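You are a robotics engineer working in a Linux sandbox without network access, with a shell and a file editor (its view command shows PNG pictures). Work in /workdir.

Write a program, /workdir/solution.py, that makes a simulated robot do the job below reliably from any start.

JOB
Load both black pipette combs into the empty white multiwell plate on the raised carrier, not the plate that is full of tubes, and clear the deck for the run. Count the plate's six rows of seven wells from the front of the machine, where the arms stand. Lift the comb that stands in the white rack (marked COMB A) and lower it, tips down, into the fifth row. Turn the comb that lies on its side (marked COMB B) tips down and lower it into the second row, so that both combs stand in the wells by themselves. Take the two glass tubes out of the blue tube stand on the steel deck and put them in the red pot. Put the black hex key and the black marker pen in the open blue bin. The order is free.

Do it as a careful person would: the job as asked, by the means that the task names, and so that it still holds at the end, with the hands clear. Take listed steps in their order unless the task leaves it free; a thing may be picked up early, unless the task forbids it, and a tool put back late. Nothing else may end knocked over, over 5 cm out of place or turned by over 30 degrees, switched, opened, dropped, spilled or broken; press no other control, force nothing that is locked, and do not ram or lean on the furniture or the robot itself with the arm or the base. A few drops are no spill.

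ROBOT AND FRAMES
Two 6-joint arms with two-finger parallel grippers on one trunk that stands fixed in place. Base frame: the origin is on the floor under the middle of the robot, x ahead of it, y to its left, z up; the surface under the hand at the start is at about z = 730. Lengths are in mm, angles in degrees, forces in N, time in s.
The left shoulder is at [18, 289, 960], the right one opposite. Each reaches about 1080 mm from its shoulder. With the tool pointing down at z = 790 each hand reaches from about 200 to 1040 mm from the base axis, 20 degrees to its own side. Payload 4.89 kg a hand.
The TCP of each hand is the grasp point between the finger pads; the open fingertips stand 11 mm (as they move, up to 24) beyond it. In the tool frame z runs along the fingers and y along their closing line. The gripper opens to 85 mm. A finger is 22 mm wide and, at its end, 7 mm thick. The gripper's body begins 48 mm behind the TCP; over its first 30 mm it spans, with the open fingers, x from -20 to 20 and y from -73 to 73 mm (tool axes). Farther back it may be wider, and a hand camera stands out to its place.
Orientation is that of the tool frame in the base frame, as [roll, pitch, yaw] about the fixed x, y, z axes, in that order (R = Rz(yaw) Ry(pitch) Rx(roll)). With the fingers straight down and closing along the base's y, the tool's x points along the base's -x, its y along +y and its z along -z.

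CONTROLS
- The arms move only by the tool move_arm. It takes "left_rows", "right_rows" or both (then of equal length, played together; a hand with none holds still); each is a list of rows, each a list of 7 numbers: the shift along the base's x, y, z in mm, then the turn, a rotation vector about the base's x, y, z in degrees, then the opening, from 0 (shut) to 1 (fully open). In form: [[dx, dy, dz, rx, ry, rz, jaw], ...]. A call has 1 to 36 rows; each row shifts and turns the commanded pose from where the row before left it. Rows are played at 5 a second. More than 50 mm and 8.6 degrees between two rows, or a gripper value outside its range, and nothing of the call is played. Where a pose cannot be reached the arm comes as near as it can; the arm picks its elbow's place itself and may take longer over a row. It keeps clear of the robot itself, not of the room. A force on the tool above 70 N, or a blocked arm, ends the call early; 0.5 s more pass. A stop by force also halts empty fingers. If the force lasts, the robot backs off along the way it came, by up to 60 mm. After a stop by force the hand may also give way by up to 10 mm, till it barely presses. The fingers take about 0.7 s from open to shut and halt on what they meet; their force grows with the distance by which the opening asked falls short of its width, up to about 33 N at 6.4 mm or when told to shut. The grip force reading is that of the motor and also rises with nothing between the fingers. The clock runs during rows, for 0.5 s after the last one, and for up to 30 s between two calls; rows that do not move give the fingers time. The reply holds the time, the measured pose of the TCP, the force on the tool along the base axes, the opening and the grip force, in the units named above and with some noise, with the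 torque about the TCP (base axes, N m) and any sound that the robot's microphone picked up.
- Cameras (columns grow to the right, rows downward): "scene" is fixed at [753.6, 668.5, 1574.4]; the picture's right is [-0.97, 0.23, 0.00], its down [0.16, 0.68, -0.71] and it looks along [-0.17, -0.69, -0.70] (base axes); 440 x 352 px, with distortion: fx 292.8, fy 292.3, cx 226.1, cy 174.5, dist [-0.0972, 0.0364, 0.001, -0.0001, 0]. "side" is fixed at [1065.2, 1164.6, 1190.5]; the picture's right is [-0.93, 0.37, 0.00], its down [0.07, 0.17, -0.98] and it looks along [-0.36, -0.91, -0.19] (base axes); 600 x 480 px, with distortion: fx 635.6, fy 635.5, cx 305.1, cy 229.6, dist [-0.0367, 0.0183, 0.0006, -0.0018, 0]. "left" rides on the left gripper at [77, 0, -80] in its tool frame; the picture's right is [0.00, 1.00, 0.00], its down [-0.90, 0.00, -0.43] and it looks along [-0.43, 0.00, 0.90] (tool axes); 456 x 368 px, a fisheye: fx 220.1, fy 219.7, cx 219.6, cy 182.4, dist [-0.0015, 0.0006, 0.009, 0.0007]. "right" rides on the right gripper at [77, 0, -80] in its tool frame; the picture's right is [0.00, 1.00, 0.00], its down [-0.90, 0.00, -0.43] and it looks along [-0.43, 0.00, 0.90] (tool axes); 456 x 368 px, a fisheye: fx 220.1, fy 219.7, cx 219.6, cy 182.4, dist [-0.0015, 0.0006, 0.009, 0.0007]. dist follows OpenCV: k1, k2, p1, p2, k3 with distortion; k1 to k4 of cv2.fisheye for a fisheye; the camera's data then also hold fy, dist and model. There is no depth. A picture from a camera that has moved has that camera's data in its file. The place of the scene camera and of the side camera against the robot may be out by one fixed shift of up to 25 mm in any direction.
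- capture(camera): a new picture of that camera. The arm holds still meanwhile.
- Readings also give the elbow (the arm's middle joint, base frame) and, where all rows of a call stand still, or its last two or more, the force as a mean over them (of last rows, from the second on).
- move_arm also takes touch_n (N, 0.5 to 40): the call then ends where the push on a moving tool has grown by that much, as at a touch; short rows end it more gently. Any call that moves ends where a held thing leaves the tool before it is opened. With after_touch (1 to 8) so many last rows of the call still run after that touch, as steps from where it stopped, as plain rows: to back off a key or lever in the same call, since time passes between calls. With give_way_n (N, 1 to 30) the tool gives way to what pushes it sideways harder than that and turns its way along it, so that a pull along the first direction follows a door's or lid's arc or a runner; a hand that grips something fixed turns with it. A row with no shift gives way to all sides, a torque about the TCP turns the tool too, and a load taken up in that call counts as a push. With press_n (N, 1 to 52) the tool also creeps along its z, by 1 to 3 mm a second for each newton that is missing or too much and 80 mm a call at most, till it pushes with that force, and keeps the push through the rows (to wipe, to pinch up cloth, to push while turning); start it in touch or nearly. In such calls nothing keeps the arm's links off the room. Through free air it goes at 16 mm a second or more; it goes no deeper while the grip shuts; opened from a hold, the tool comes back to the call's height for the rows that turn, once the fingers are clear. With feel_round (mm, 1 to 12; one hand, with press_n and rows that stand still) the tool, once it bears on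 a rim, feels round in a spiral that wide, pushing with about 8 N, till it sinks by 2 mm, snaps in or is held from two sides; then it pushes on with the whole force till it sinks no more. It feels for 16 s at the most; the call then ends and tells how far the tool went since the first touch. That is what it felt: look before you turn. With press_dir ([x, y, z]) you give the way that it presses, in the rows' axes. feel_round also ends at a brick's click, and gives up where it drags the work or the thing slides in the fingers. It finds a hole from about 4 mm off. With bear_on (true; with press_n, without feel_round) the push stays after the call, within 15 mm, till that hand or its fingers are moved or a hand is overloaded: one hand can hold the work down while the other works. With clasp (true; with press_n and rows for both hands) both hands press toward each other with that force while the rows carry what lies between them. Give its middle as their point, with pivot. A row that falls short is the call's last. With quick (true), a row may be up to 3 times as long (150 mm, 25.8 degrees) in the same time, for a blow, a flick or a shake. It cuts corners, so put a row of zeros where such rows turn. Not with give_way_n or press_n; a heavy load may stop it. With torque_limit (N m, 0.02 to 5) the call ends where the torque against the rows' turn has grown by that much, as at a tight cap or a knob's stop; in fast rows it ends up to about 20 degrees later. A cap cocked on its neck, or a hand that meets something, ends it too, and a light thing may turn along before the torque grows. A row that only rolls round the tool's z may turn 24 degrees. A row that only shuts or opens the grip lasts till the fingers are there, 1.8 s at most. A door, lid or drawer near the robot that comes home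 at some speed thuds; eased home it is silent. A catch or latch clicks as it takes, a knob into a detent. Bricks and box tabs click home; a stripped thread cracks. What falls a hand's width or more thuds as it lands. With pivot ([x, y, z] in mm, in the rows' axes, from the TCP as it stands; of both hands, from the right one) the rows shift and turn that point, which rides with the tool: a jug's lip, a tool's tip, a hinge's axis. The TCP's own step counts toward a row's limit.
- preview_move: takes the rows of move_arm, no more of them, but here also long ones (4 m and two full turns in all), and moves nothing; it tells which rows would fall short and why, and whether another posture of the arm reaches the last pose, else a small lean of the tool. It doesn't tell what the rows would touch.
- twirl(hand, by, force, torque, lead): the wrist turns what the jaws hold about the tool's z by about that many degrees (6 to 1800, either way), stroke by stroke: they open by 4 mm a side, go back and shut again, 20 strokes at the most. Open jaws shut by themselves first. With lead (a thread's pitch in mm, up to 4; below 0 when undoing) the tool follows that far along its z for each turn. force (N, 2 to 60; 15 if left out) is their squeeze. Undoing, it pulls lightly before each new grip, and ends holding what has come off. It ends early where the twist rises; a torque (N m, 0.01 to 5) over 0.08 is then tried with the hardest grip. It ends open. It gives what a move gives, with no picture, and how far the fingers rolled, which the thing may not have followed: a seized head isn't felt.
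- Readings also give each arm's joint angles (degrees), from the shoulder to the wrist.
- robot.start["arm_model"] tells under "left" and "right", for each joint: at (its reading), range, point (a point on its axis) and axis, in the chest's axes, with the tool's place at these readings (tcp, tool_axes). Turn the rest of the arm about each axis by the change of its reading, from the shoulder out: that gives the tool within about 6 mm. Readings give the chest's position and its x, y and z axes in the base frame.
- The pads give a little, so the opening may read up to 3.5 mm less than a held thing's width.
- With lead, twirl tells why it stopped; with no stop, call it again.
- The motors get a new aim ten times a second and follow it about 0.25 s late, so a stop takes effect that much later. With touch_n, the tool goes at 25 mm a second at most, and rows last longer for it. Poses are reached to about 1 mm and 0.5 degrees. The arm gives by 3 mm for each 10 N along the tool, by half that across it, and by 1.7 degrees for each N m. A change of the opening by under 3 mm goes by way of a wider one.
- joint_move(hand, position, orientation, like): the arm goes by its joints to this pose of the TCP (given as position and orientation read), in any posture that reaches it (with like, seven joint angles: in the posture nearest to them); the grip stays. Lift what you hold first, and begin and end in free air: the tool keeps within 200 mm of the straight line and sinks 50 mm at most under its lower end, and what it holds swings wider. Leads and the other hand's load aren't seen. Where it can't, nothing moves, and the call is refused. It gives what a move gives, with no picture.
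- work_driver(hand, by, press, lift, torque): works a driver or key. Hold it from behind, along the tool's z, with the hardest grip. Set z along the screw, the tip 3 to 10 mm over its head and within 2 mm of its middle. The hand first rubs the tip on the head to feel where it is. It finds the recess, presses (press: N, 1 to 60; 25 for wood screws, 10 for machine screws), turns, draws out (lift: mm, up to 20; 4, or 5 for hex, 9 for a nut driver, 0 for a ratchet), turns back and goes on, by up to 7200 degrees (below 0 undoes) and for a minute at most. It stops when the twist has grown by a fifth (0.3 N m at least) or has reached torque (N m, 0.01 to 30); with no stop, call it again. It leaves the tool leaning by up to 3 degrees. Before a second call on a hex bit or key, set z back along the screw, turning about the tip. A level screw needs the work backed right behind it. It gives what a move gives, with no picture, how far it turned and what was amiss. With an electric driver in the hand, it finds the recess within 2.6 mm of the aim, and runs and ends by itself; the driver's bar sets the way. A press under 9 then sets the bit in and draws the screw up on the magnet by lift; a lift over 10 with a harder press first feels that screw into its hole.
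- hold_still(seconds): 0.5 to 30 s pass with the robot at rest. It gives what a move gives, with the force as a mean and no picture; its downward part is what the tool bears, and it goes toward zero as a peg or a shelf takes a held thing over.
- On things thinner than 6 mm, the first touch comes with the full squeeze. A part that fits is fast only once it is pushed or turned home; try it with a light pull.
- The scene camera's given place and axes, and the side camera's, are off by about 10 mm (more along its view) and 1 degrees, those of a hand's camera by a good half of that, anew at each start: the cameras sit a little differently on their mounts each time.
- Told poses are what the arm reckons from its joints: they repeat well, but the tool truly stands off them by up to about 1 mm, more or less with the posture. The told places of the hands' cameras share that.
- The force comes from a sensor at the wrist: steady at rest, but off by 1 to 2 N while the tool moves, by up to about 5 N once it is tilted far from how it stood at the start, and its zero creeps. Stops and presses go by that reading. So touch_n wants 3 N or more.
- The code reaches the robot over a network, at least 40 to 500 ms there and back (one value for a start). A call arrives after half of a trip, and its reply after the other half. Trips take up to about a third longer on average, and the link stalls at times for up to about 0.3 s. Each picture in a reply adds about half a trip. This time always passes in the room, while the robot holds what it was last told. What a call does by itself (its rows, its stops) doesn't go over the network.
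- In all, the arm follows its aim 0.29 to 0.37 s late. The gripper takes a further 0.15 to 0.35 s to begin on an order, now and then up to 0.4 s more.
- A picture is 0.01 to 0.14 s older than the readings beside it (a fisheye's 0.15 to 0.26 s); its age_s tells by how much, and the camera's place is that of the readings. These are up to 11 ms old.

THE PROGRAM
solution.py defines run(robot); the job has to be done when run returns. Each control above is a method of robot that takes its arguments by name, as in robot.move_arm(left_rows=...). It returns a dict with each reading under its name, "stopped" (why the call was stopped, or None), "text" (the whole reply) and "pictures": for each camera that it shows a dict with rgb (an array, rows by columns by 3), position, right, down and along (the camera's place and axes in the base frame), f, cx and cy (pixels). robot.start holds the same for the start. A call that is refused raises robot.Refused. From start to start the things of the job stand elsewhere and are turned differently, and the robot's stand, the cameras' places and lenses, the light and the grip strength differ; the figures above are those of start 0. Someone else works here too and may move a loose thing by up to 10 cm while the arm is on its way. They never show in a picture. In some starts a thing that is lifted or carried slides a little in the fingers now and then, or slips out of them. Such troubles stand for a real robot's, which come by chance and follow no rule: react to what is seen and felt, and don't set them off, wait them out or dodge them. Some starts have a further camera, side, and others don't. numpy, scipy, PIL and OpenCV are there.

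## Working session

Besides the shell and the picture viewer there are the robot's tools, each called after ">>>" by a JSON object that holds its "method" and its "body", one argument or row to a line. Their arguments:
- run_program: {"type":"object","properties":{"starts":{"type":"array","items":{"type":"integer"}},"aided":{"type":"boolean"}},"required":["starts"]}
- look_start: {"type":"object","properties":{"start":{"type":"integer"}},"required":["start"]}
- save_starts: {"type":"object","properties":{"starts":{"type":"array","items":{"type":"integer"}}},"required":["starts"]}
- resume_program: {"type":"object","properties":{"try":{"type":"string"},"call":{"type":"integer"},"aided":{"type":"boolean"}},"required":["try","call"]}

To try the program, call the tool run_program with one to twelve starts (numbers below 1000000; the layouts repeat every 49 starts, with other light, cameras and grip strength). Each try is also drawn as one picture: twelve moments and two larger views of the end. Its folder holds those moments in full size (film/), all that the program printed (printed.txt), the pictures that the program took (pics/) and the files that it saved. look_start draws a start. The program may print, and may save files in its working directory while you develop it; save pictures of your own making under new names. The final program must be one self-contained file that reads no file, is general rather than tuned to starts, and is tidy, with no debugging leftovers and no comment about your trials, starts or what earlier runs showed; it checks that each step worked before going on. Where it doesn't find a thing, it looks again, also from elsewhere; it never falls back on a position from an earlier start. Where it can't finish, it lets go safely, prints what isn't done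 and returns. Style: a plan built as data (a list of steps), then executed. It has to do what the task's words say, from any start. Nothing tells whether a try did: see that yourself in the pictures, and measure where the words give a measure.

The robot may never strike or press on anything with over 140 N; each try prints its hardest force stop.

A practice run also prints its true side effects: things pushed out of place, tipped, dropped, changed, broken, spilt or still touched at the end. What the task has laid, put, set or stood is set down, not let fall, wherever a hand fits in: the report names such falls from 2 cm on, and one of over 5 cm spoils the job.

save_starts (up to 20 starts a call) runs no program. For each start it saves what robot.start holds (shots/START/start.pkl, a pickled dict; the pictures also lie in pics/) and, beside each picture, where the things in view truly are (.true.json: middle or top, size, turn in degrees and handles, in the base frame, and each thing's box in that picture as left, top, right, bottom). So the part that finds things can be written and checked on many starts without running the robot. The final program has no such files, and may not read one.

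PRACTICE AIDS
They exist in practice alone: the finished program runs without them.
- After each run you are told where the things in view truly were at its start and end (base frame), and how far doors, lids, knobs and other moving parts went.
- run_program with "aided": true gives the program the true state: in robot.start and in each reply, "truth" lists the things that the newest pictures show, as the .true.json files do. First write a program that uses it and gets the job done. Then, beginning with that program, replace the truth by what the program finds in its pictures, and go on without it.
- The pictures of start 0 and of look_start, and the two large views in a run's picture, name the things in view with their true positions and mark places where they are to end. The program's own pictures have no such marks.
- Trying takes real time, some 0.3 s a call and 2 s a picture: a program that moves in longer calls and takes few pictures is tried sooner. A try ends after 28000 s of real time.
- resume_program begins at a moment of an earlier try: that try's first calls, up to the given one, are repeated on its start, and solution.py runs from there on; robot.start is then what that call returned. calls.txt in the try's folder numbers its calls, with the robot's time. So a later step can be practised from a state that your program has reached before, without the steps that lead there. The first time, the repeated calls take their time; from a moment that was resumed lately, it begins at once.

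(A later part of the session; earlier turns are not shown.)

```bash
cd /workdir && cat src/p6_job.py
```

```text
# ---------------------------------------------------------------- taking and putting

def roomiest(options, room, enough, what):
    """The first option with enough room, or else the one with the most."""
    best = (0.0, None)
    for option in options:
        best = max(best, (room(option), option), key=lambda pair: pair[0])
        if best[0] >= enough:
            break
    if best[1] is None:
        raise Failed(f"no room for the hand {what}")
    return best[1]


def resting(point, orientation, width):
    """The tool pose whose fingertips, shut on this width, come down to a point and no lower."""
    sag = 11 * abs(orientation[2, 0]) + (width / 2 + 7) * abs(orientation[2, 1])
    return backed(shift(point + sag * Z) @ orientation, fingertip(width))


def arrive(cell, arm, name, plan, away, look_again):
    """Stand off from a tool pose planned for a thing, until the last pictures show it where it was planned for."""
    for _ in range(4):
        before = cell.poses[name]
        goal = plan(before)
        arm.travel(away(goal))
        seen = look_again(arm.look())
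        if not seen and not cell.look_closely(name, arm, look_again):
            raise Failed(f"the {name} is no longer there")
        distance, angle = apart(before, cell.poses[name])
        if distance < 8 and angle < 6:
            goal = cell.poses[name] @ inverse(before) @ goal
            if not seen:
                arm.travel(away(goal))
            return goal
    raise Failed(f"the {name} keeps moving")


def approach(cell, arm, name, plan, opening, look_again=None, away=backed):
    """Stand over a thing with the fingers open; the grasp for it."""
    cell.use(arm)
    arm.opening = opening
    return arrive(cell, arm, name, plan, lambda grasp: away(grasp, 100),
                  look_again or (lambda view: cell.confirm(name, view)))


def close_in(arm, grasp):
    """Go down to a grasp, ready to stop if something is in the way."""
    arm.line(shift(0.5 * (arm.pose - grasp)[:3, 3]) @ grasp, 20)
    if not arm.feel(grasp, 7.0, 5.0):
        arm.trim(grasp)
    elif apart(arm.pose, grasp)[0] > 4:
        raise Failed("the fingers met something on the way")


def take(cell, arm, name, width, opening):
    """Shut the fingers on a thing toward an opening, and make sure that it is between them."""
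    arm.grip(opening)
    if not arm.grips(width):
        raise Failed(f"the fingers missed the {name}")
    arm.held = Held(name, inverse(arm.pose) @ cell.poses[name], width, [cell.poses[name]])
    cell.note(name, None)


def carry(arm, curve, speed):
    """Take the held thing off its place along a curve of the tool, and remember the way back."""
    arm.held.way += [curve(part) @ arm.held.pose for part in np.linspace(0, 1, 9)[1:]]
    arm.follow(curve, speed)


def over(cell, arm, vessel, place, height):
    """Carry the held thing over its place in a vessel; the tool pose that sets it down there."""
    def plan(_):
        goal = place()[1]
        if goal is None:
            raise Failed(f"no room for the hand in the {vessel}")
        return goal

    goal = arrive(cell, arm, vessel, plan, lambda pose: lifted(pose, height), lambda view: cell.confirm(vessel, view))
    arm.trim(lifted(goal, height))
    return goal


def lower(arm, goal, margin):
    """Lower the held thing until it rests on the floor of a vessel."""
    arm.held.free_at = arm.pose[2, 3]
    if not arm.feel(lifted(goal, margin), 8.0, 5.0):
        arm.feel(lifted(goal, -6), 3.5, 1.6)
    if arm.pose[2, 3] - goal[2, 3] > 25:
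        raise Failed(f"the {arm.held.name} caught on something above the floor")


def let_go(cell, arm, spare, away):
    """Open the fingers by so much and draw the hand away; the thing is noted where it was let go."""
    held, arm.held = arm.held, None
    cell.note(held.name, arm.pose @ held.pose)
    arm.grip(held.width + spare)
    arm.line(away(arm.pose), 20)


def leeway(arm, grasp, **options):
    """What a hand or load lacks of a good clearance where it starts; from there it need only get no closer."""
    return max(0.0, 10 - arm.room([grasp], **options))


def plan_slide(arm, name, pose, grasps, gap, places, suits):
    """(grasp in the thing's frame, place) to slide a thing over its surface to the first place that suits."""
    cell, points = arm.cell, THINGS[name].points
    free = dict(gap=gap, ignore=(cell.support(pose)[0], name))
    grasp = roomiest(grasps, lambda grasp: arm.room([backed(grasp, 100), grasp], **free), gap / 3, f"at the {name}")
    grip = inverse(pose) @ grasp
    load = apply(inverse(grip), points)
    cramped, crowded = leeway(arm, grasp, **free), leeway(arm, grasp, load=load, **free)
    started_on_wipe = cell.on_wipe(apply(pose, points))

    def passable(there):
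        if cell.distance(apply(there, points[::3]), free["ignore"]) < 6:
            return False
        swept = np.vstack([apply(blend(grasp, there @ grip, part), load) for part in (0.25, 0.5, 0.75, 1.0)])
        return (started_on_wipe or not cell.on_wipe(swept)) \
            and cell.distance(swept[::3], free["ignore"]) + crowded > 6 and arm.chain.solve(there @ grip) is not None

    def room(there):
        way = [grasp, there @ grip]
        return min(arm.room(way + [backed(way[1], 110)], **free) + cramped, arm.room(way, load=load, **free) + crowded)

    places = itertools.islice(filter(suits, filter(passable, places)), 40)
    return grip, roomiest(places, lambda there: room(there) - 6, 2, f"to slide the {name}")


def slide(cell, arm, there, spare):
    """Slide the held thing over the deck to a new pose, and leave it there."""
    start, goal = arm.pose, there @ inverse(arm.held.pose)
    carry(arm, lambda part: lifted(blend(start, goal, part), min(1.5, 12 * part, 12 - 12 * part)), 10)
    let_go(cell, arm, spare, lambda pose: backed(pose, 110))


def put_back(cell, arm):
    """Take the held thing back the way it came, and set it down."""
    *way, top = [pose @ inverse(arm.held.pose) for pose in arm.held.way]
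    if arm.held.free_at > arm.pose[2, 3]:
        arm.line(lifted(arm.pose, arm.held.free_at - arm.pose[2, 3]), 14)
    try:
        arm.travel(top)
    except Failed:
        way = [lifted(arm.pose, DECK - arm.pose[2, 3])]
    for pose in way[::-1]:
        if arm.feel(pose, 10.0):
            break
    let_go(cell, arm, 14, lambda pose: backed(pose, 100))


def recover(cell):
    """After a failed step: set down what is held, and get both hands clear."""
    for arm in (cell.left, cell.right):
        try:
            if arm.held:
                put_back(cell, arm)
            elif arm.clearance(arm.joints) < 20 or arm.pose[2, 3] < DECK + 100:
                if arm.gap > arm.opening + 1:
                    arm.grip(arm.gap + 6)
                arm.line(backed(arm.pose, 90), 14)
        except (Failed, cell.robot.Refused) as trouble:
            print(f"{arm.side} arm: {trouble}")


# ---------------------------------------------------------------- pen and key into the bin

class Hold:
    """How to take a thing that lies flat: the points and directions of its bars, its thickness,
    the opening to ask for, and the (lean, roll) of the hand with which it can be lifted or only slid."""

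    def __init__(self, bars, width, opening, lifting, sliding):
        self.bars, self.width, self.opening = bars, width, opening
        self.lifting, self.sliding = list(lifting), list(sliding)
        self.gap = width + 9

    def grasps(self, pose, slants):
        """Grasps with the fingertips on the deck, the most upright and central ones first."""
        options = []
        for (rank, (point, along)), flip, (lean, roll) in itertools.product(enumerate(self.bars), (0, 180), slants):
            orientation = pointing(bearing(pose[:3, :3] @ along) + flip, lean) @ turn(X, roll)
            options.append((abs(lean) + 12 * rank + 2.5 * abs(roll),
                            resting(np.r_[apply(pose, point)[:2], DECK + 0.8], orientation, self.width)))
        return [grasp for _, grasp in sorted(options, key=lambda option: option[0])]


LEANS = (0, 10, -10, 18, -18, 26, -26, 34, -34, 45, -45)
KEY_CORNER = (44.6, 0, 0)
HOLDS = {"pen": Hold([((x, 0, 0), X) for x in (3, 25, -20, 45, -45)], 17.0, 13.0,
                     itertools.product(LEANS[:7], (0, 12, -12)),
                     itertools.product(LEANS, (0, 12, -12, 21, -21, 30, -30))),
         "key": Hold([((x, 0, 0), X) for x in (14, 22, -15, -34)] + [((44.6, 22, 0), Y)], 5.5, 0.0,
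                     [(0, 0)], itertools.product(LEANS, [0]))}


def place_in_bin(cell, arm, name, held, width):
    """(room, tool pose) that lays the thing on the bin's floor with the hand clear of the walls."""
    points, options = apply(held, THINGS[name].points), []
    lean = np.degrees(np.arctan(held[0, 2] / held[2, 2]))          # of the tool, when the thing is level
    for heading, slope, x in itertools.product((180, 0), (0, -8, 8), range(-70, 71, 14)):
        orientation = pointing(heading, lean + slope)
        spread = apply(orientation, points)
        goal = cell.poses["bin"] @ shift(x, 0, FLOOR - spread[:, 2].min()) @ orientation
        joints = arm.chain.solve(goal)
        if joints is not None:
            room = arm.clearance(joints, width + 11, points, ("deck", "pen", "key"))
            beside = arm.clearance(joints, width + 11, points, ("deck", "bin", name))
            options.append((min(room, 4) + 0.1 * min(beside, 8) - 0.1 * abs(slope) - 0.001 * abs(x), room, goal))
    for _, room, goal in sorted(options, key=lambda option: -option[0])[:8]:
        if arm.room([lifted(goal, 150), goal], gap=width, load=points, ignore=("deck", "pen", "key")) > room - 1:
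            return room, goal
    return -np.inf, None


def rocking(grasp, key):
    """The tool's curve that rocks an upright pinch toward the key's corner, with the fingertips on the deck."""
    tip = apply(grasp, (0, 0, fingertip(0)))
    axis = np.cross(Z, grasp[:3, 0]) * np.sign(grasp[:3, 0] @ (apply(key, KEY_CORNER) - tip))
    return lambda part: lifted(turned(grasp, tip, axis, 15 * part), 11 * np.sin(np.radians(15 * part)) - 0.5)


def lifting_room(arm, name, pose, grasp):
    way = [backed(grasp, 100), grasp] + [rocking(grasp, pose)(1.0)] * (name == "key")
    return arm.room(way, gap=HOLDS[name].gap, ignore=("deck", name)) - 2.5


def lifting_grasp(cell, arm, name, pose):
    """A grasp across a thing that lies on the deck, from which it can also be laid in the bin."""
    hold = HOLDS[name]

    def room(grasp):
        here = lifting_room(arm, name, pose, grasp)
        return here if here <= 0 else min(here, 3 * place_in_bin(cell, arm, name, inverse(grasp) @ pose, hold.width)[0])

    return roomiest(hold.grasps(pose, hold.lifting), room, 9, f"at the {name}")


def straddle(cell, arm, name, plan):
    """Set the fingertips on the deck on both sides of a flat thing; the pose at which they met the deck."""
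    grasp = approach(cell, arm, name, plan, HOLDS[name].gap)
    close_in(arm, lifted(grasp, 6))
    arm.feel(lifted(grasp, -5), 4.0, 1.0)
    touch = arm.pose
    if touch[2, 3] > grasp[2, 3] + 3.5:
        raise Failed(f"the fingers came down on top of the {name}")
    arm.press(2.5)
    return touch


def seat_key(arm, touch, key):
    """The pads first meet two edges of the key; rocking a light pinch rolls it onto its flats, which hold well."""
    arm.grip(4.6)
    across_edges, curve = arm.gap, rocking(touch, key)
    for _ in range(3):
        arm.follow(curve, 10, settle=2)
        arm.follow(lambda part: curve(1 - part), 10, settle=2)
        if arm.gap < across_edges - 0.55:
            break


def slide_clear(cell, arm, name):
    """Slide a flat thing away from what keeps the hand from lifting it."""
    hold, pose = HOLDS[name], cell.poses[name]
    steps = sorted(itertools.product(range(-200, 201, 20), repeat=2), key=np.linalg.norm)[1:]
    grip, there = plan_slide(
        arm, name, pose, hold.grasps(pose, hold.sliding), hold.gap, [shift(*step, 0) @ pose for step in steps],
        lambda there: any(lifting_room(arm, name, there, grasp) > 15 for grasp in hold.grasps(there, [(0, 0)])[:2]))
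    straddle(cell, arm, name, lambda now: now @ grip)
    take(cell, arm, name, hold.width, hold.opening)
    slide(cell, arm, there, 8)


def within_bin(cell, points):
    return (np.abs(apply(inverse(cell.poses["bin"]), points)[..., :2]) < (112, 69)).all(-1)


def lies_in_bin(cell, name):
    """Look into the bin for a thing."""
    thing, arm = THINGS[name], cell.use(cell.right)
    for spin in (0, 70, -70):
        view = cell.look_at(arm, apply(cell.poses["bin"], (0, 0, FLOOR)), 280, spin)
        if view and cell.confirm("bin", view):
            fits = [thing.spot(cell.covered(name, [view]), rest, DECK + FLOOR,
                               lambda points: within_bin(cell, points)) for rest in thing.rests]
            if cell.accept(name, *best_fit(fits), 0.8):
                return True
    return False


def stow(cell, name):
    """Take the pen or the key from the deck and lay it in the bin."""
    if cell.poses["bin"] is None:
        cell.locate("bin")
    if within_bin(cell, cell.whereabouts(name)) and lies_in_bin(cell, name):
        return
    try:
        cell.locate(name)
    except Lost:
        if lies_in_bin(cell, name):
            return
        raise
    arm, width = cell.use(cell.arm_for(name)), HOLDS[name].width
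    try:
        lifting_grasp(cell, arm, name, cell.poses[name])
    except Failed:
        slide_clear(cell, arm, name)
    touch = straddle(cell, arm, name, lambda pose: lifting_grasp(cell, arm, name, pose))
    if name == "key":
        seat_key(arm, touch, cell.poses[name])
    take(cell, arm, name, width, HOLDS[name].opening)
    start = arm.pose
    carry(arm, lambda part: backed(start, 100 * part), 20)
    lower(arm, over(cell, arm, "bin", lambda: place_in_bin(cell, arm, name, arm.held.pose, width), 150), 10)
    let_go(cell, arm, 11, lambda pose: lifted(pose, 150))
    if not lies_in_bin(cell, name):
        raise Failed(f"the {name} is not to be seen in the bin")


# ---------------------------------------------------------------- tubes into the pot

STAND_HOLES = [(0, 36.0 * k, 11) for k in range(-2, 3)]          # where a tube's tip rests


def fit_tube(cell, views, guess):
    """(score, pose) of a tube that stands in a hole near a guess."""
    return TUBE.shape.search(cell.covered("tube", views), guess, [0.7, 0.7, 1, 3, 3, 0], guess @ shift(0, 0, 25))


def tube_in_stand(cell, arm):
    """Look from two sides for a tube in the stand; True if there is one."""
    stand = cell.locate("stand", arm)
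    views = [arm.look_from(viewpoint(apply(stand, (0, 0, 70)), distance, pointing(heading, lean))
                           for lean in (12, 24) for distance in (200, 250)) for heading in (-35, 35)]
    fits = [fit_tube(cell, list(filter(None, views)), stand @ shift(hole)) for hole in STAND_HOLES]
    return cell.accept("tube", *best_fit(fits))


def draw_tube(cell, arm):
< truncated lines 342-398 >
...   (0, 30, -30, 60, -60, 90, -90, 135, -135, 180)):
        goal = (cell.poses["pot"] @ turn(Z, heading) @ shift(max(17 - 1.15 * lean, -27) * side, 0, FLOOR + height)
                @ turn(Y, lean * side) @ turn(Z, flip - bearing(-held[0, :3])) @ inverse(held))
        way, hand = [lifted(goal, 110), goal], dict(gap=width + 8, load=np.zeros((0, 3)))
        joints = arm.chain.solve(goal) if goal[2, 2] < -0.7 else None
        if joints is not None and 6 * arm.clearance(joints, ignore=("deck", "tube"), **hand) > best[0]:
            room = min(arm.room(way, ignore=("deck", "pot", "tube"), **hand),
                       6 * arm.room(way, ignore=("deck", "tube"), **hand))
            best = max(best, (room, goal), key=lambda option: option[0])
            if room > 12:
                break
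    return best


def one_more_in_pot(cell, arm):
    """Look whether more of the pot's red inside is paled by glass than before."""
    for spin in (0, 70):
        view = cell.look_at(arm, apply(cell.poses["pot"], (0, 0, 80)), 190, spin)
        if view and cell.confirm("pot", view):
            mouth = box_points((-40, -40, 80), (40, 40, 80), 1.0)
            mouth = apply(cell.poses["pot"], mouth[np.hypot(mouth[:, 0], mouth[:, 1]) < 40])
            colours = pick(view.layers(1.0), view.project(mouth[view.shows(mouth)]))
            pale = np.mean(colours[:, RED] < 0.45 * colours[:, GREY])
            if pale > cell.glass_in_pot + 0.035:
                cell.tubes_in_pot, cell.glass_in_pot = cell.tubes_in_pot + 1, pale
                return True
    return False


def discard_tube(cell):
    """Put one more tube into the pot: from the stand, or from the deck if it has fallen."""
    arm = cell.use(cell.right)
    if cell.poses["pot"] is None:
        cell.locate("pot", arm)
    if "tube" in cell.lost and one_more_in_pot(cell, arm):
        return
    (draw_tube if tube_in_stand(cell, arm) else pick_up_tube)(cell, arm)
    lower(arm, over(cell, arm, "pot", lambda: place_in_pot(cell, arm, arm.held.pose, arm.held.width), 110), 15)
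    let_go(cell, arm, 8, lambda pose: lifted(pose, 110))
    pose = cell.poses["tube"]
    cell.note("tube", None)
    if not one_more_in_pot(cell, arm):
        cell.lose("tube", pose)
        raise Failed("the tube is not to be seen in the pot")


# ---------------------------------------------------------------- combs into the plate

HOVER = WELL_TOP - WELL_BOTTOM + 22


def seats(cell, row):
    """Frames to stand a comb in, the best first: its row, or the rack to take it anew from there.

    A comb leans toward its back plate, so both combs should have it on the same side.
    """
    in_rack = cell.rack @ shift(-RACK_ROWS, 0, -RACK_DEPTH)
    return [frame @ turn(Z, facing) for facing in (0, 180) for frame in (cell.row(row), in_rack)]


def seat_room(arm, name, held, frame, spare=12):
    """The room that the arm has to stand a comb, held so, in a frame, with some reach to spare."""
    points, goal = apply(held, COMB.points), frame @ inverse(held)
    if arm.chain.solve(arm.farther(lifted(goal, HOVER), spare)) is None:
        return -np.inf
    above = arm.room([lifted(goal, HOVER + 30), lifted(goal, HOVER)], gap=25, load=points, ignore=(name,))
    return above if above <= 0 else min(above, arm.room([lifted(goal, HOVER), goal, backed(goal, 70)],
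                                                        gap=45, load=points[:0], ignore=(name,)))


def take_standing(cell, name, row):
    """Draw a comb straight up out of the holes it stands in; (arm, frame to stand it in)."""
    def room(option):
        grip, frame = option
        grasp = cell.poses[name] @ grip
        here = arm.room([backed(grasp, 100), grasp, lifted(grasp, 120)], gap=55, ignore=(name,))
        return here if here <= 0 else min(here, seat_room(arm, name, inverse(grip), frame))

    arm = cell.use(cell.right)
    grip, frame = roomiest([(shift(HANDLE_X, 0, 147) @ pointing(heading + facing, lean),
                             cell.row(row) @ turn(Z, facing)) for facing in (0, 180)
                            for lean in (45, 55, 35, 65) for heading in (30, 20, 40, 10)], room, 15, f"at {name}")
    close_in(arm, approach(cell, arm, name, lambda pose: pose @ grip, 55, lambda view: cell.accept(
        name, *cell.standing(name, [view], cell.poses[name]), 0.85)))
    take(cell, arm, name, 25, 0)
    start, comb = arm.pose, arm.pose @ arm.held.pose
    pivot, axis = apply(comb, (0, 0, 18)), unit(np.cross(comb[:3, 2], Z))
    carry(arm, lambda part: lifted(turned(start, pivot, axis, tilt(comb) * min(1.0, 4 * part)), 120 * part), 12)
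    return arm, frame


def lying_grasp(cell, pose, lean, roll=0):
    """A grasp from above on the handle of a lying comb, leaning toward its end and rolled about it."""
    orientation = turn(pose[:3, 2], roll) @ pointing(bearing(pose[:3, 2]), lean + 90 - tilt(pose))
    tips = apply(pose, (HANDLE_X, 0, 136 + 0.27 * abs(lean))) + 10 * orientation[:3, 2]
    return resting(np.r_[tips[:2], max(tips[2] - 5, cell.support(pose)[1] + 2)], orientation, 25)


def tipping(cell, pose, grasp):
    """The tool's curve that tips a lying comb up, borne by the deck at first, and then lifts it."""
    middle, axis = apply(pose, (HANDLE_X, 0, 83)), unit(np.cross(pose[:3, 2], Z))
    spare = 2 if COMB.lowest(pose) < DECK + 3 and abs(tilt(pose) - 88) < 6 else 60
    lift = 120 if cell.support(pose)[0] == "deck" else 0

    def curve(part):
        comb = turned(pose, middle, axis, tilt(pose) * part)
        rise = COMB.lowest(pose) - COMB.lowest(comb) + spare * part
        return lifted(comb, rise + lift * max(0.0, (part - 0.55) / 0.45) ** 1.5) @ inverse(pose) @ grasp

    return curve


def tipping_room(arm, name, pose, slant):
    grasp = lying_grasp(arm.cell, pose, *slant)
    if arm.chain.solve(lifted(grasp, 100)) is None:
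        return -np.inf
    way = list(map(tipping(arm.cell, pose, grasp), np.linspace(0, 1, 7)))
    free, load = dict(gap=40, ignore=(arm.cell.support(pose)[0], name)), apply(inverse(grasp) @ pose, COMB.points)
    room = arm.room([lifted(grasp, 100)] + way, **free)
    return room if room <= 0 else min(room, 6 + arm.room(way, load=load, **free) + leeway(arm, grasp, load=load, **free))


def glass_grasps(cell, pose):
    """Grasps on one tube of a lying comb, for when its handle is out of reach."""
    for lean, y, spin in itertools.product((0, 12, 24, 36, 48, 60, -15, -30), sorted(WELLS.holes[:7, 1], key=abs), (0, 180)):
        orientation = pointing(bearing(pose[:3, 2]), lean + 90 - tilt(pose), spin)
        tips = apply(pose, (0, y, 39 if lean >= 0 else 33)) + 5 * orientation[:3, 2]
        yield resting(np.r_[tips[:2], max(tips[2] - 4, cell.support(pose)[1] + 2)], orientation, 14.6)


def slide_comb(cell, arm, name, slant):
    """Slide a lying comb to where the arm can tip it up, or at least take its handle; True if there is a way."""
    pose = cell.poses[name]
    surface = cell.support(pose)[0]
    moves = sorted(itertools.product(range(-350, 151, 25), range(-150, 201, 25), range(-180, 180, 15)),
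                   key=lambda move: np.hypot(1.3 * move[0], move[1]) + abs(move[2]))
    places = [shift(dx, dy, 0) @ turned(pose, apply(pose, COMB.middle), Z, swing) for dx, dy, swing in moves]
    if surface == "carrier":
        places = [there for there in places if np.abs(apply(inverse(cell.plate) @ there, (0, 0, 85))[:2]).max() < 80]

    def can_tip(there):
        return all(tipping_room(arm, name, arm.farther(there, more), slant) > 15 for more in (12, 0))

    def can_take(there):
        grasp = lying_grasp(cell, there, 0)
        return arm.room([backed(grasp, 100), grasp], gap=45, ignore=(surface, name)) > 20

    ways = [([lying_grasp(cell, pose, lean) for lean in (0, 8, 16, 22, 28, -10, -22, -35, -50)], 25, 45, 0, can_tip),
            ([] if can_take(pose) else glass_grasps(cell, pose), 14.6, 18, 10, can_take)]
    for grasps, width, gap, opening, suits in ways:
        try:
            grip, there = plan_slide(arm, name, pose, grasps, gap, places, suits)
        except Failed:
            continue
        close_in(arm, approach(cell, arm, name, lambda now: now @ grip, gap))
        take(cell, arm, name, width, opening)
        slide(cell, arm, there, gap - width)
        return True
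    return False


def take_lying(cell, name, row):
    """Turn a lying comb tips down by its handle; (arm, frame to stand it in).

    If it lies out of reach for that, it is only slid to a better place, and the result is None.
    """
    pose, near = cell.poses[name], cell.arm_for(name)
    sliding = (False, True) if cell.on_wipe(apply(pose, COMB.points)) else (True,)
    for may_slide, frame, arm in itertools.product(sliding, seats(cell, row), (near, cell.other(near))):
        rooms = {(lean, roll): seat_room(arm, name, inverse(lying_grasp(cell, pose, lean, roll)) @ pose, frame)
                 for leans in ((-16, -20), (-35,), (-50,)) for roll in (0, 6, -6, 11, -11) for lean in leans}
        slants = sorted((slant for slant in rooms if rooms[slant] > 2), key=lambda slant: -min(rooms[slant], 12))
        for slant in slants:
            if tipping_room(arm, name, pose, slant) > 8:
                close_in(arm, approach(cell, arm, name, lambda now: lying_grasp(cell, now, *slant), 40, away=lifted))
                take(cell, arm, name, 25, 0)
                carry(arm, tipping(cell, arm.pose @ arm.held.pose, arm.pose), 12)
                return arm, frame
        if may_slide and slants and slide_comb(cell, arm, name, slants[0]):
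            return None
    raise Failed(f"no way to take {name} as it lies")


def measure_held_comb(arm):
    """See how the comb sits in the fingers now: its handle can slide, swing and spin between the pads."""
    view, held, handle = arm.look(), arm.held.pose, np.array([HANDLE_X, 0, 145])
    pinch = shift(apply(held, handle) * (X + Z)) @ turn(Y, bearing(held[[2, 0], 2]))
    about = arm.pose @ pinch
    moves = np.array(list(itertools.product((0, -3, 3, -6, 6), [0], (0, 3, 6, *range(-3, -28, -3)),
                                            [0], sorted(range(-15, 16, 3), key=abs), (0, -5, 5))), float)
    trials = moved(about @ turn(Z, bearing(held[:3, 0] @ pinch[:3, :3])) @ shift(-handle), moves, about)
    starts = [0]
    for k in np.argsort(-COMB.shape.agreement([view], trials, 0.4)):
        if len(starts) < 6 and np.abs(moves[starts] - moves[k]).sum(1).min() > 8.5:
            starts.append(k)
    score, pose = best_fit(COMB.shape.search([view], trials[k], [2, 0.4, 2, 0.3, 2, 3], about) for k in starts)
    if score < COMB.least:
        arm.stay()
        raise Failed(f"{arm.held.name} is not to be seen in the hand")
    arm.held.pose = inverse(arm.pose) @ pose


def seat(arm, frame):
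    """Lower the held comb into a row of holes until its tips rest on their bottoms."""
    measure_held_comb(arm)
    if seat_room(arm, arm.held.name, arm.held.pose, frame, 0) <= 0:
        raise Failed("no room for the hand over the holes")
    arm.travel(lifted(frame, HOVER + 15) @ inverse(arm.held.pose))
    for dx, dy in ((0, 0), (0, 0), (2.5, 0), (-2.5, 0), (0, 2.5), (0, -2.5), (5, 0), (-5, 0)):
        aim = shift(dx, dy, 0) @ frame
        for _ in range(3):
            measure_held_comb(arm)
            distance, angle = apart(arm.pose @ arm.held.pose, lifted(aim, HOVER))
            arm.line(lifted(aim, HOVER) @ inverse(arm.held.pose), 10, settle=2)
            if distance < 2 and angle < 1.5:
                break
        goal = aim @ inverse(arm.held.pose)
        arm.trim(lifted(goal, HOVER))
        arm.held.free_at = arm.pose[2, 3]
        arm.feel(lifted(goal, -8), 6.0, 2.5)
        if arm.pose[2, 3] - goal[2, 3] < 6:
            return
        arm.line(lifted(goal, HOVER), 8, settle=2)
    raise Failed("the tips do not go into the holes")


def stands_in_row(cell, name, row):
    """Look whether a comb stands in its row, down to the bottom of the wells."""
    frame = cell.row(row)
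    if np.linalg.norm((cell.whereabouts(name) - frame[:3, 3])[:2]) > 60:
        return False
    arm = cell.use(cell.arm_for(name))
    for spin in (0, 40, -40):
        view = cell.look_at(arm, apply(frame, (0, 0, 100)), 230, spin)
        if view:
            score, pose = best_fit(cell.standing(name, [view], frame @ turn(Z, facing) @ turn(Y, 6))
                                   for facing in (0, 180))
            miss = np.abs(apply(inverse(frame), pose[:3, 3]))
            if (miss < (8, 6, 6)).all() and tilt(pose) < 13 and cell.accept(name, score, pose, 0.85):
                return True
    return False


def load_comb(cell, name, row):
    """Bring a comb, wherever it stands or lies, to stand in its row."""
    for _ in range(6):
        if stands_in_row(cell, name, row):
            return
        if cell.poses.get(name) is None or tilt(cell.poses[name]) > 45:
            cell.locate(name)
        taken = (take_standing if tilt(cell.poses[name]) <= 45 else take_lying)(cell, name, row)
        if taken:
            seat(*taken)
            let_go(cell, taken[0], 20, lambda pose: backed(pose, 70))
    raise Failed(f"{name} is not seen standing in row {row}")


# ---------------------------------------------------------------- the plan

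# (title, action, its arguments, whether the later steps depend on it)
PLAN = [("find the empty plate", Cell.find_plate, (), True),
        ("find the rack", Cell.find_rack, (), True),
        ("survey the deck", Cell.survey, (), True),
        ("first tube into the pot", discard_tube, (), False),
        ("second tube into the pot", discard_tube, (), False),
        ("hex key into the bin", stow, ("key",), False),
        ("marker pen into the bin", stow, ("pen",), False),
        ("comb A into the fifth row", load_comb, ("comb A", 5), False),
        ("comb B into the second row", load_comb, ("comb B", 2), False),
        ("comb A still in its row", load_comb, ("comb A", 5), False),
        ("left hand clear", lambda cell: cell.park(cell.left), (), False),
        ("right hand clear", lambda cell: cell.park(cell.right), (), False)]


def attempt(cell, title, action, arguments):
    """Try a step up to eight times, or until two searches have failed; True if it worked."""
    left = 8
    while left > 0:
        try:
            action(cell, *arguments)
            print(f"done: {title}")
            return True
        except (Failed, cell.robot.Refused, ArithmeticError, ValueError) as trouble:
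            print(f"{title}: {trouble}")
            left -= 4 if isinstance(trouble, Lost) else 1
            recover(cell)
    return False


def run(robot):
    cell, undone = Cell(robot), []
    for number, (title, action, arguments, vital) in enumerate(PLAN):
        if not attempt(cell, title, action, arguments):
            undone.append(title)
            if vital:
                undone += [step[0] for step in PLAN[number + 1:]]
                break
    print("not done: " + "; ".join(undone) if undone else "the job is done")
```

```bash
cd /workdir && sed -n 338,402p src/p6_job.py; cat src/p5_cell.py
```

```text
    return cell.accept("tube", *best_fit(fits))


def draw_tube(cell, arm):
    """Take a tube by its flange and draw it out of the stand."""
    def plan(pose):
        options = [resting(apply(pose, (0, 0, 78)), pointing(heading, lean), 23)
                   for lean in (0, 10, 20) for heading in (0, 30, -30, 60, -60, 90, -90)]
        return roomiest(options, lambda grasp: arm.room([backed(grasp, 100), grasp], gap=44, ignore=("tube",)),
                        15, "at the tube")

    close_in(arm, approach(cell, arm, "tube", plan, 44, lambda view: cell.accept(
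        "tube", *fit_tube(cell, [view], cell.poses["tube"]), 0.7)))
    take(cell, arm, "tube", 23, 18.5)
    start = arm.pose
    carry(arm, lambda part: lifted(start, 100 * part), 12)


def find_lying_tube(cell, arm):
    """The pose of a tube that has fallen on the deck."""
    def tubes_near(point, distance, spins, reach):
        views = list(filter(None, [cell.look_at(arm, point, distance, spin) for spin in spins]))
        for view in views:
            view.covers = cell.around("tube") + cell.obstacles.get("pen", []) + cell.obstacles.get("key", [])
        return lying_tubes(views, point, reach)

    for point in cell.lookouts("tube"):
        for rough, guess in tubes_near(point, 330, (0, 70), 200)[:2]:
            if rough > 0.32:
                likeness, pose = tubes_near(apply(guess, TUBE.middle), 230, (-50, 0, 50), 40)[0]
                if likeness > 0.45:
                    return pose
    raise Lost("a tube is nowhere to be seen")


def pick_up_tube(cell, arm):
    """Take a lying tube aslant, so that one end of it can go down into the pot."""
    found = find_lying_tube(cell, arm)

    def room(option):
        pose, grasp = option
        here = arm.room([backed(grasp, 100), grasp], gap=30, ignore=("deck", "tube"))
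        return here if here <= 0 else min(here, place_in_pot(cell, arm, inverse(grasp) @ pose, 15)[0])

    pose, grasp = roomiest([(pose, resting(np.r_[apply(pose, (0, 0, 72 + 0.3 * lean))[:2], DECK + 2.5],
                                           pointing(bearing(pose[:3, 2]), lean), 15))
                            for lean in (-50, -40, -30, -20, -10)
                            for pose in (found, found @ shift(0, 0, 92) @ turn(X, 180))], room, 8, "at the lying tube")
    cell.note("tube", pose)
    arm.opening = 30
    arm.travel(backed(grasp, 100))
    close_in(arm, grasp)
    take(cell, arm, "tube", 15, 10.0)
    carry(arm, lambda part: backed(grasp, 100 * part), 14)


def place_in_pot(cell, arm, held, width):
    """(room, tool pose) that stands a tube in the pot as low as the hand fits, leaning away from the one before."""
    side, best = (-1) ** cell.tubes_in_pot, (0.0, None)
    for height, flip, lean, heading in itertools.product((0, 12, 24), (0, 180), (7, 16, 25, 34, 42),
                                                         (0, 30, -30, 60, -60, 90, -90, 135, -135, 180)):
        goal = (cell.poses["pot"] @ turn(Z, heading) @ shift(max(17 - 1.15 * lean, -27) * side, 0, FLOOR + height)
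                @ turn(Y, lean * side) @ turn(Z, flip - bearing(-held[0, :3])) @ inverse(held))
        way, hand = [lifted(goal, 110), goal], dict(gap=width + 8, load=np.zeros((0, 3)))
        joints = arm.chain.solve(goal) if goal[2, 2] < -0.7 else None


# ---------------------------------------------------------------- what the robot knows of the deck

THINGS = {"bin": BIN, "pot": POT, "stand": STAND, "pen": PEN, "key": KEY, "tube": TUBE,
          "comb A": COMB, "comb B": COMB}

# The machine as boxes in the frame of the empty plate's wells, and the rack in that of its free holes
MACHINE = {"carrier": [((-140, -385, -52), (140, 128, 14)), ((-98, -430, -260), (140, 30, -52))],
           "conveyor": [((195, -600, -70), (420, 900, 43)), ((145, -600, -260), (195, 130, -17)),
                        ((145, 505, -260), (195, 900, -17))],
           "under the conveyor": [((195, -600, -260), (420, 900, -70))],
           "panel": [((-285, -800, -260), (0, -505, -147))],
           "left end": [((0, 640, -260), (420, 1000, -107)), ((-280, 700, -260), (0, 900, -217)),
                        ((-280, 880, -260), (0, 1100, 3))]}
WIPE = ((-284, 188, -270), (-128, 347, -252))
ABOVE_PLATE = ((-130, -130, 0), (170, 130, 170))
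RACK = ((-88, -112, -44), (32, 112, 0))
WELL_TOP, WELL_BOTTOM = 12.0, -24.0           # from the level at which the wells look dark
RACK_ROWS, RACK_DEPTH = 68.0, 38.0

# Where the cameras look first, and the hand attitudes (heading, lean, spin) that calibrate them
PLATE_LOOKOUTS = [(830, -180), (890, -240), (890, -110), (750, -240), (750, -110), (830, 20), (830, -380)]
RACK_LOOKOUTS = [(680, 340), (720, 260), (720, 420), (600, 340), (780, 340), (660, 160), (660, 520)]
SURVEY_LOOKOUTS = [(450, -430), (450, -130), (660, -130), (470, 150), (640, -450), (680, 150)]
REAR_LOOKOUTS = [(880, 100), (880, 380), (470, 420), (670, 400), (800, -120)]
PLATE_ATTITUDES = [(0, 20, -130), (-30, 30, -100), (30, 30, -100), (-60, 30, -160),
                   (0, 30, 100), (0, 15, 140), (90, 30, 120)]
RACK_ATTITUDES = [(0, 25, -90, -25), (-90, 30, -90, -25), (180, 30, -60, -25), (0, -22, 0, 0),
                  (180, 30, 60, 25), (135, 30, 90, 25), (0, 25, 90, 25)]


class Cell:
    """The two arms, and the poses of all that has been found so far."""

    def __init__(self, robot):
        self.robot, self.reading = robot, robot.start
        self.left, self.right = Arm(self, "left"), Arm(self, "right")
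        self.plate, self.rack = None, None
        self.poses, self.lost = {}, {}
        self.tubes_in_pot, self.glass_in_pot = 0, 0.0
        self.obstacles = {"deck": [Obstacle(np.eye(4), (150, -1500, 0), (1600, 1500, DECK))],
                          "unseen deck": [Obstacle(np.eye(4), (280, -1500, 0), (1600, 1500, DECK + 170))],
                          "unseen machine": [Obstacle(np.eye(4), (600, -700, 0), (1600, 20, DECK + 290))]}

    def other(self, arm):
        return self.left if arm is self.right else self.right

    def note(self, name, pose):
        """Remember where a thing is; None if it is in a hand or lost."""
        self.poses[name] = pose
        self.obstacles[name] = [] if pose is None else [Obstacle(pose, *box) for box in THINGS[name].bulk]

    def lose(self, name, pose):
        """Forget a thing, but not where it was last."""
        self.lost[name] = apply(pose, THINGS[name].middle)
        self.note(name, None)
        if THINGS[name] is COMB and self.lost[name][2] > self.plate[2, 3]:
            self.obstacles[name] = [Obstacle(self.plate, *ABOVE_PLATE)]

    def whereabouts(self, name):
        pose = self.poses.get(name)
        return self.lost.get(name, self.rack[:3, 3]) if pose is None else apply(pose, THINGS[name].middle)

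    def arm_for(self, name):
        """The nearer arm for a comb; for the rest the right one, as far as it reaches well."""
        left, right = (np.linalg.norm((self.whereabouts(name) - arm.chain.base)[:2])
                       for arm in (self.left, self.right))
        return self.right if right < left or (right < 800 and THINGS[name] is not COMB) else self.left

    def distance(self, balls, ignore):
        """The least distance of some points or balls (x, y, z, radius) from the obstacles."""
        return min((obstacle.distance(balls[:, :3]) - balls[:, 3:].sum(1)).min()
                   for name, group in self.obstacles.items() if name not in ignore for obstacle in group)

    def support(self, pose):
        """The name and the height of the surface that a thing lies on."""
        top = self.plate[2, 3] + WELL_TOP
        return ("carrier", top) if pose[2, 3] > top - 40 else ("deck", DECK)

    def on_wipe(self, points):
        """Whether these points of a thing would drag the paper wipe along."""
        return Obstacle(self.plate, *WIPE).distance(points).min() < 0

    def around(self, name):
        """The obstacles that can hide a thing or be in its place."""
        skip = (name, "deck", "unseen deck", "under the conveyor", "key", "tube")
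        return [box for key, group in self.obstacles.items() if key not in skip for box in group]

    def covered(self, name, views):
        for view in views:
            view.covers = self.around(name)
        return views

    def park(self, arm):
        side = 1 if arm is self.left else -1
        goal = shift(320, 600 * side, 1180) @ pointing(20 * side)
        if apart(arm.pose, goal)[0] > 30:
            arm.travel(goal, settle=0)

    def use(self, arm):
        self.park(self.other(arm))
        return arm

    def look_at(self, arm, point, distance, spin=0):
        """A picture of a point from above, with the least lean that the arm's reach allows."""
        heading = arm.heading(point)
        return arm.look_from(viewpoint(point, distance + more, pointing(heading + veer, lean, spin))
                             for lean in (0, 12, 24, 36, 48) for more in (0, 60) for veer in (0, 25, -25))

    # -- the fixed things, which also calibrate the cameras

    def _calibrate(self, arm, grid, lookouts, viewpoints):
        for lookout in lookouts:
            view = arm.look_from(lookout)
            rough = grid.find(view) if view else None
            if rough is not None:
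                views = [view] + [arm.look_from(choices) for choices in viewpoints(rough[:3, 3])]
                try:
                    pose, arm.mount = grid.calibrate([view for view in views if view])
                    return pose
                except Failed as trouble:
                    print(f"{arm.side} camera: {trouble}")
        raise Failed("no grid of holes found")

    def find_plate(self):
        def above(point, heading, lean, spin):
            return [shift(point) @ pointing(heading, lean + more, spin) @ shift(-LENS) for more in (0, 6, 12)]

        self.plate = self._calibrate(
            self.use(self.right), WELLS,
            [above((x, y, DECK + 550), 0, 20, -130) for x, y in PLATE_LOOKOUTS],
            lambda middle: [above(middle + (-5, 0, 230), *attitude) for attitude in PLATE_ATTITUDES])
        del self.obstacles["unseen machine"]
        self.obstacles.update({name: [Obstacle(self.plate, *box) for box in boxes]
                               for name, boxes in MACHINE.items()})

    def find_rack(self):
        self.rack = self._calibrate(
            self.use(self.left), RACK_HOLES,
            [[shift(x, y, DECK + 420) @ pointing(0, -12) @ shift(-LENS)] for x, y in RACK_LOOKOUTS],
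            lambda middle: [[viewpoint(middle, distance, pointing(*attitude[:3]), 10, attitude[3])
                             for distance in (260, 300, 340)] for attitude in RACK_ATTITUDES])
        self.obstacles["rack"] = [Obstacle(self.rack, *RACK)]
        for name, point, distance in (("comb A", apply(self.rack, (-RACK_ROWS, 0, 60)), 260),
                                      ("comb B", np.array([*REAR_LOOKOUTS[0], DECK]), 380)):
            self.lost[name] = point
            view = self.look_at(self.left, point, distance)
            if view:
                self.accept(name, *(self.in_rack(name, view) if name == "comb A" else self.lying(name, [view])))

    def row(self, number):
        """The frame of a comb that stands upright in this row, counted from the front."""
        return self.plate @ shift(WELLS.holes[7 * (number - 1), 0], 0, WELL_BOTTOM)

    # -- the loose things

    def accept(self, name, score, pose, part=1.0):
        """Note a fit if it is good enough; True if it is."""
        good = score > part * THINGS[name].least
        if good:
            self.note(name, pose)
        return good

    def standing(self, name, views, guess):
        """(score, pose) of a comb that stands in holes near a guess."""
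        return COMB.shape.search(self.covered(name, views), guess, [3, 2, 3, 0.7, 6, 1.5], guess @ shift(0, 0, 35))

    def in_holes(self, name, view, rows, depth):
        """(score, pose) of a comb that stands or leans in one of these rows of holes."""
        self.covered(name, [view])
        guesses = []
        for row, facing in itertools.product(rows, (0, 180)):
            poses = [row @ turn(Z, facing) @ shift(0.25 * lean, 0, 0) @ turn(Y, lean)
                     @ shift(0, 0, 0.2 * abs(lean) - depth) for lean in range(-35, 36, 5)]
            guesses += sorted(((COMB.shape.agreement([view], pose[None], 1.0)[0], pose) for pose in poses),
                              key=lambda guess: -guess[0])[:2]
        guesses.sort(key=lambda guess: -guess[0])
        return best_fit(self.standing(name, [view], pose) for _, pose in guesses[:10])

    def in_rack(self, name, view):
        return self.in_holes(name, view, [self.rack @ shift(-RACK_ROWS, 0, 0), self.rack], RACK_DEPTH)

    def in_plate(self, name, view):
        depth = WELL_TOP - WELL_BOTTOM
        return self.in_holes(name, view, [lifted(self.row(number), depth) for number in range(1, 7)], depth)

    def across_rack(self, name, view):
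        """(score, pose) of a comb that lies on the rack or against it."""
        self.covered(name, [view])
        guesses = []
        for facing, lean, x in itertools.product((0, 180), range(-120, 121, 10), range(-210, 151, 10)):
            attitude = turn(Z, facing) @ turn(Y, lean) @ shift(-COMB.middle)
            points = apply(attitude, COMB.points)
            borne = (RACK[0][0] < points[:, 0] + x) & (points[:, 0] + x < RACK[1][0])
            heights = points[:, 2] - np.where(borne, RACK[1][2], RACK[0][2])
            feet = points[heights < heights.min() + 8, 0]
            if borne[heights < heights.min() + 8].any() and feet.min() < 0 < feet.max():
                trials = np.array([self.rack @ placed(x, y, -heights.min(), yaw) @ attitude
                                   for y in sorted(range(-80, 81, 8), key=abs)
                                   for yaw in sorted(range(-20, 21, 4), key=abs)])
                value = COMB.shape.agreement([view], trials, 1.0)
                guesses.append((value.max(), trials[value.argmax()]))
        guesses.sort(key=lambda guess: -guess[0])
        return best_fit(COMB.track([view], guess, 1.2, free=True) for _, guess in guesses[:8])

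    def lying(self, name, views):
        """(score, pose) of a thing that is anywhere on the open deck in these pictures."""
        def allowed(points):
            room = np.min([box.distance(points) for box in self.around(name)], axis=0)
            return (room > -2) & (points[:, 0] > 200) & (np.hypot(points[:, 0], points[:, 1]) < 1200)

        thing = THINGS[name]
        return best_fit(thing.spot(self.covered(name, views), rest, DECK, allowed) for rest in thing.rests)

    def on_top(self, name, view, middle):
        """(score, pose) of a comb that lies on a raised surface, near its middle."""
        return best_fit(COMB.spot(self.covered(name, [view]), rest, middle[2],
                                  lambda points: np.linalg.norm((points - middle)[:, :2], axis=1) < 220)
                        for rest in COMB.rests)

    def spot(self, name, view, part=1.0):
        """Look for a thing anywhere in a picture; True if it is there."""
        def overlooks(frame):
            return np.linalg.norm((view.eye - frame[:3, 3])[:2]) < min(300, view.eye[2] - frame[2, 3])

        fits = [self.lying(name, [view])]
        if THINGS[name] is COMB:
            if overlooks(self.rack):
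                fits += [self.in_rack(name, view), self.across_rack(name, view),
                         self.on_top(name, view, apply(self.rack, (-30, 0, 0)))]
            if overlooks(self.plate):
                fits += [self.in_plate(name, view), self.on_top(name, view, apply(self.plate, (0, 0, WELL_TOP)))]
            fits = [COMB.settle([view], *fit) for fit in fits if fit[0] > 0.6 * COMB.least]
        return self.accept(name, *best_fit(fits), part)

    def confirm(self, name, view):
        """Find a thing again in a picture, where it was or anywhere else; True if it is there."""
        score, pose = THINGS[name].track(self.covered(name, [view]), self.poses[name])
        if THINGS[name] is COMB:
            more, free = COMB.settle([view], 0.0, pose)
            if more > score + 0.03 or abs(COMB.lowest(pose) - DECK) > 0.1:
                score, pose = more, free
        return self.accept(name, score, pose, 0.8 if THINGS[name].shape.slim else 1.0) or self.spot(name, view)

    def survey(self):
        """Find the loose things in pictures of the whole deck."""
        arm, views = self.use(self.right), []
        for x, y in SURVEY_LOOKOUTS:
            views += filter(None, [self.look_at(arm, np.array([x, y, DECK]), 420)])
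            if len(views) >= 4 and all([self.accept(name, *self.lying(name, views))
                                        for name in ("bin", "pot", "stand")]):
                break
        else:
            raise Failed("the bin, the pot and the stand were not all seen")
        self.obstacles.pop("unseen deck", None)
        for name in ("pen", "key"):
            self.accept(name, *self.lying(name, views))

    def lookouts(self, name):
        """The points to search for a thing, beginning where it was last."""
        last = np.r_[self.whereabouts(name)[:2], DECK]
        points = [last] + [np.array([x, y, DECK]) for x, y in SURVEY_LOOKOUTS + REAR_LOOKOUTS]
        points += [apply(self.plate, (30, 0, -60))] * (THINGS[name] is COMB)
        return sorted(points, key=lambda point: np.linalg.norm((point - last)[:2]))

    def look_closely(self, name, arm, finder=None):
        """Find a thing again from near by; True if it is there."""
        if self.poses.get(name) is not None:
            for distance, spin in ((180, 0), (330, 60)):
                view = self.look_at(self.use(arm or self.arm_for(name)), self.whereabouts(name),
                                    distance + THINGS[name].radius, spin)
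                if view and (finder(view) if finder else self.confirm(name, view)):
                    return True
            self.lose(name, self.poses[name])
        return False

    def locate(self, name, arm=None):
        """The pose of a thing from a close picture; it is searched for if it isn't where it was."""
        if self.look_closely(name, arm):
            return self.poses[name]
        for spin, point in itertools.product((0, 70), self.lookouts(name)):
            view = self.look_at(self.use(arm or (self.left if point[1] > 0 else self.right)), point, 380, spin)
            if view and self.spot(name, view, 0.85) and self.look_closely(name, arm):
                return self.poses[name]
        self.note(name, None)
        raise Lost(f"the {name} is nowhere to be seen")
```

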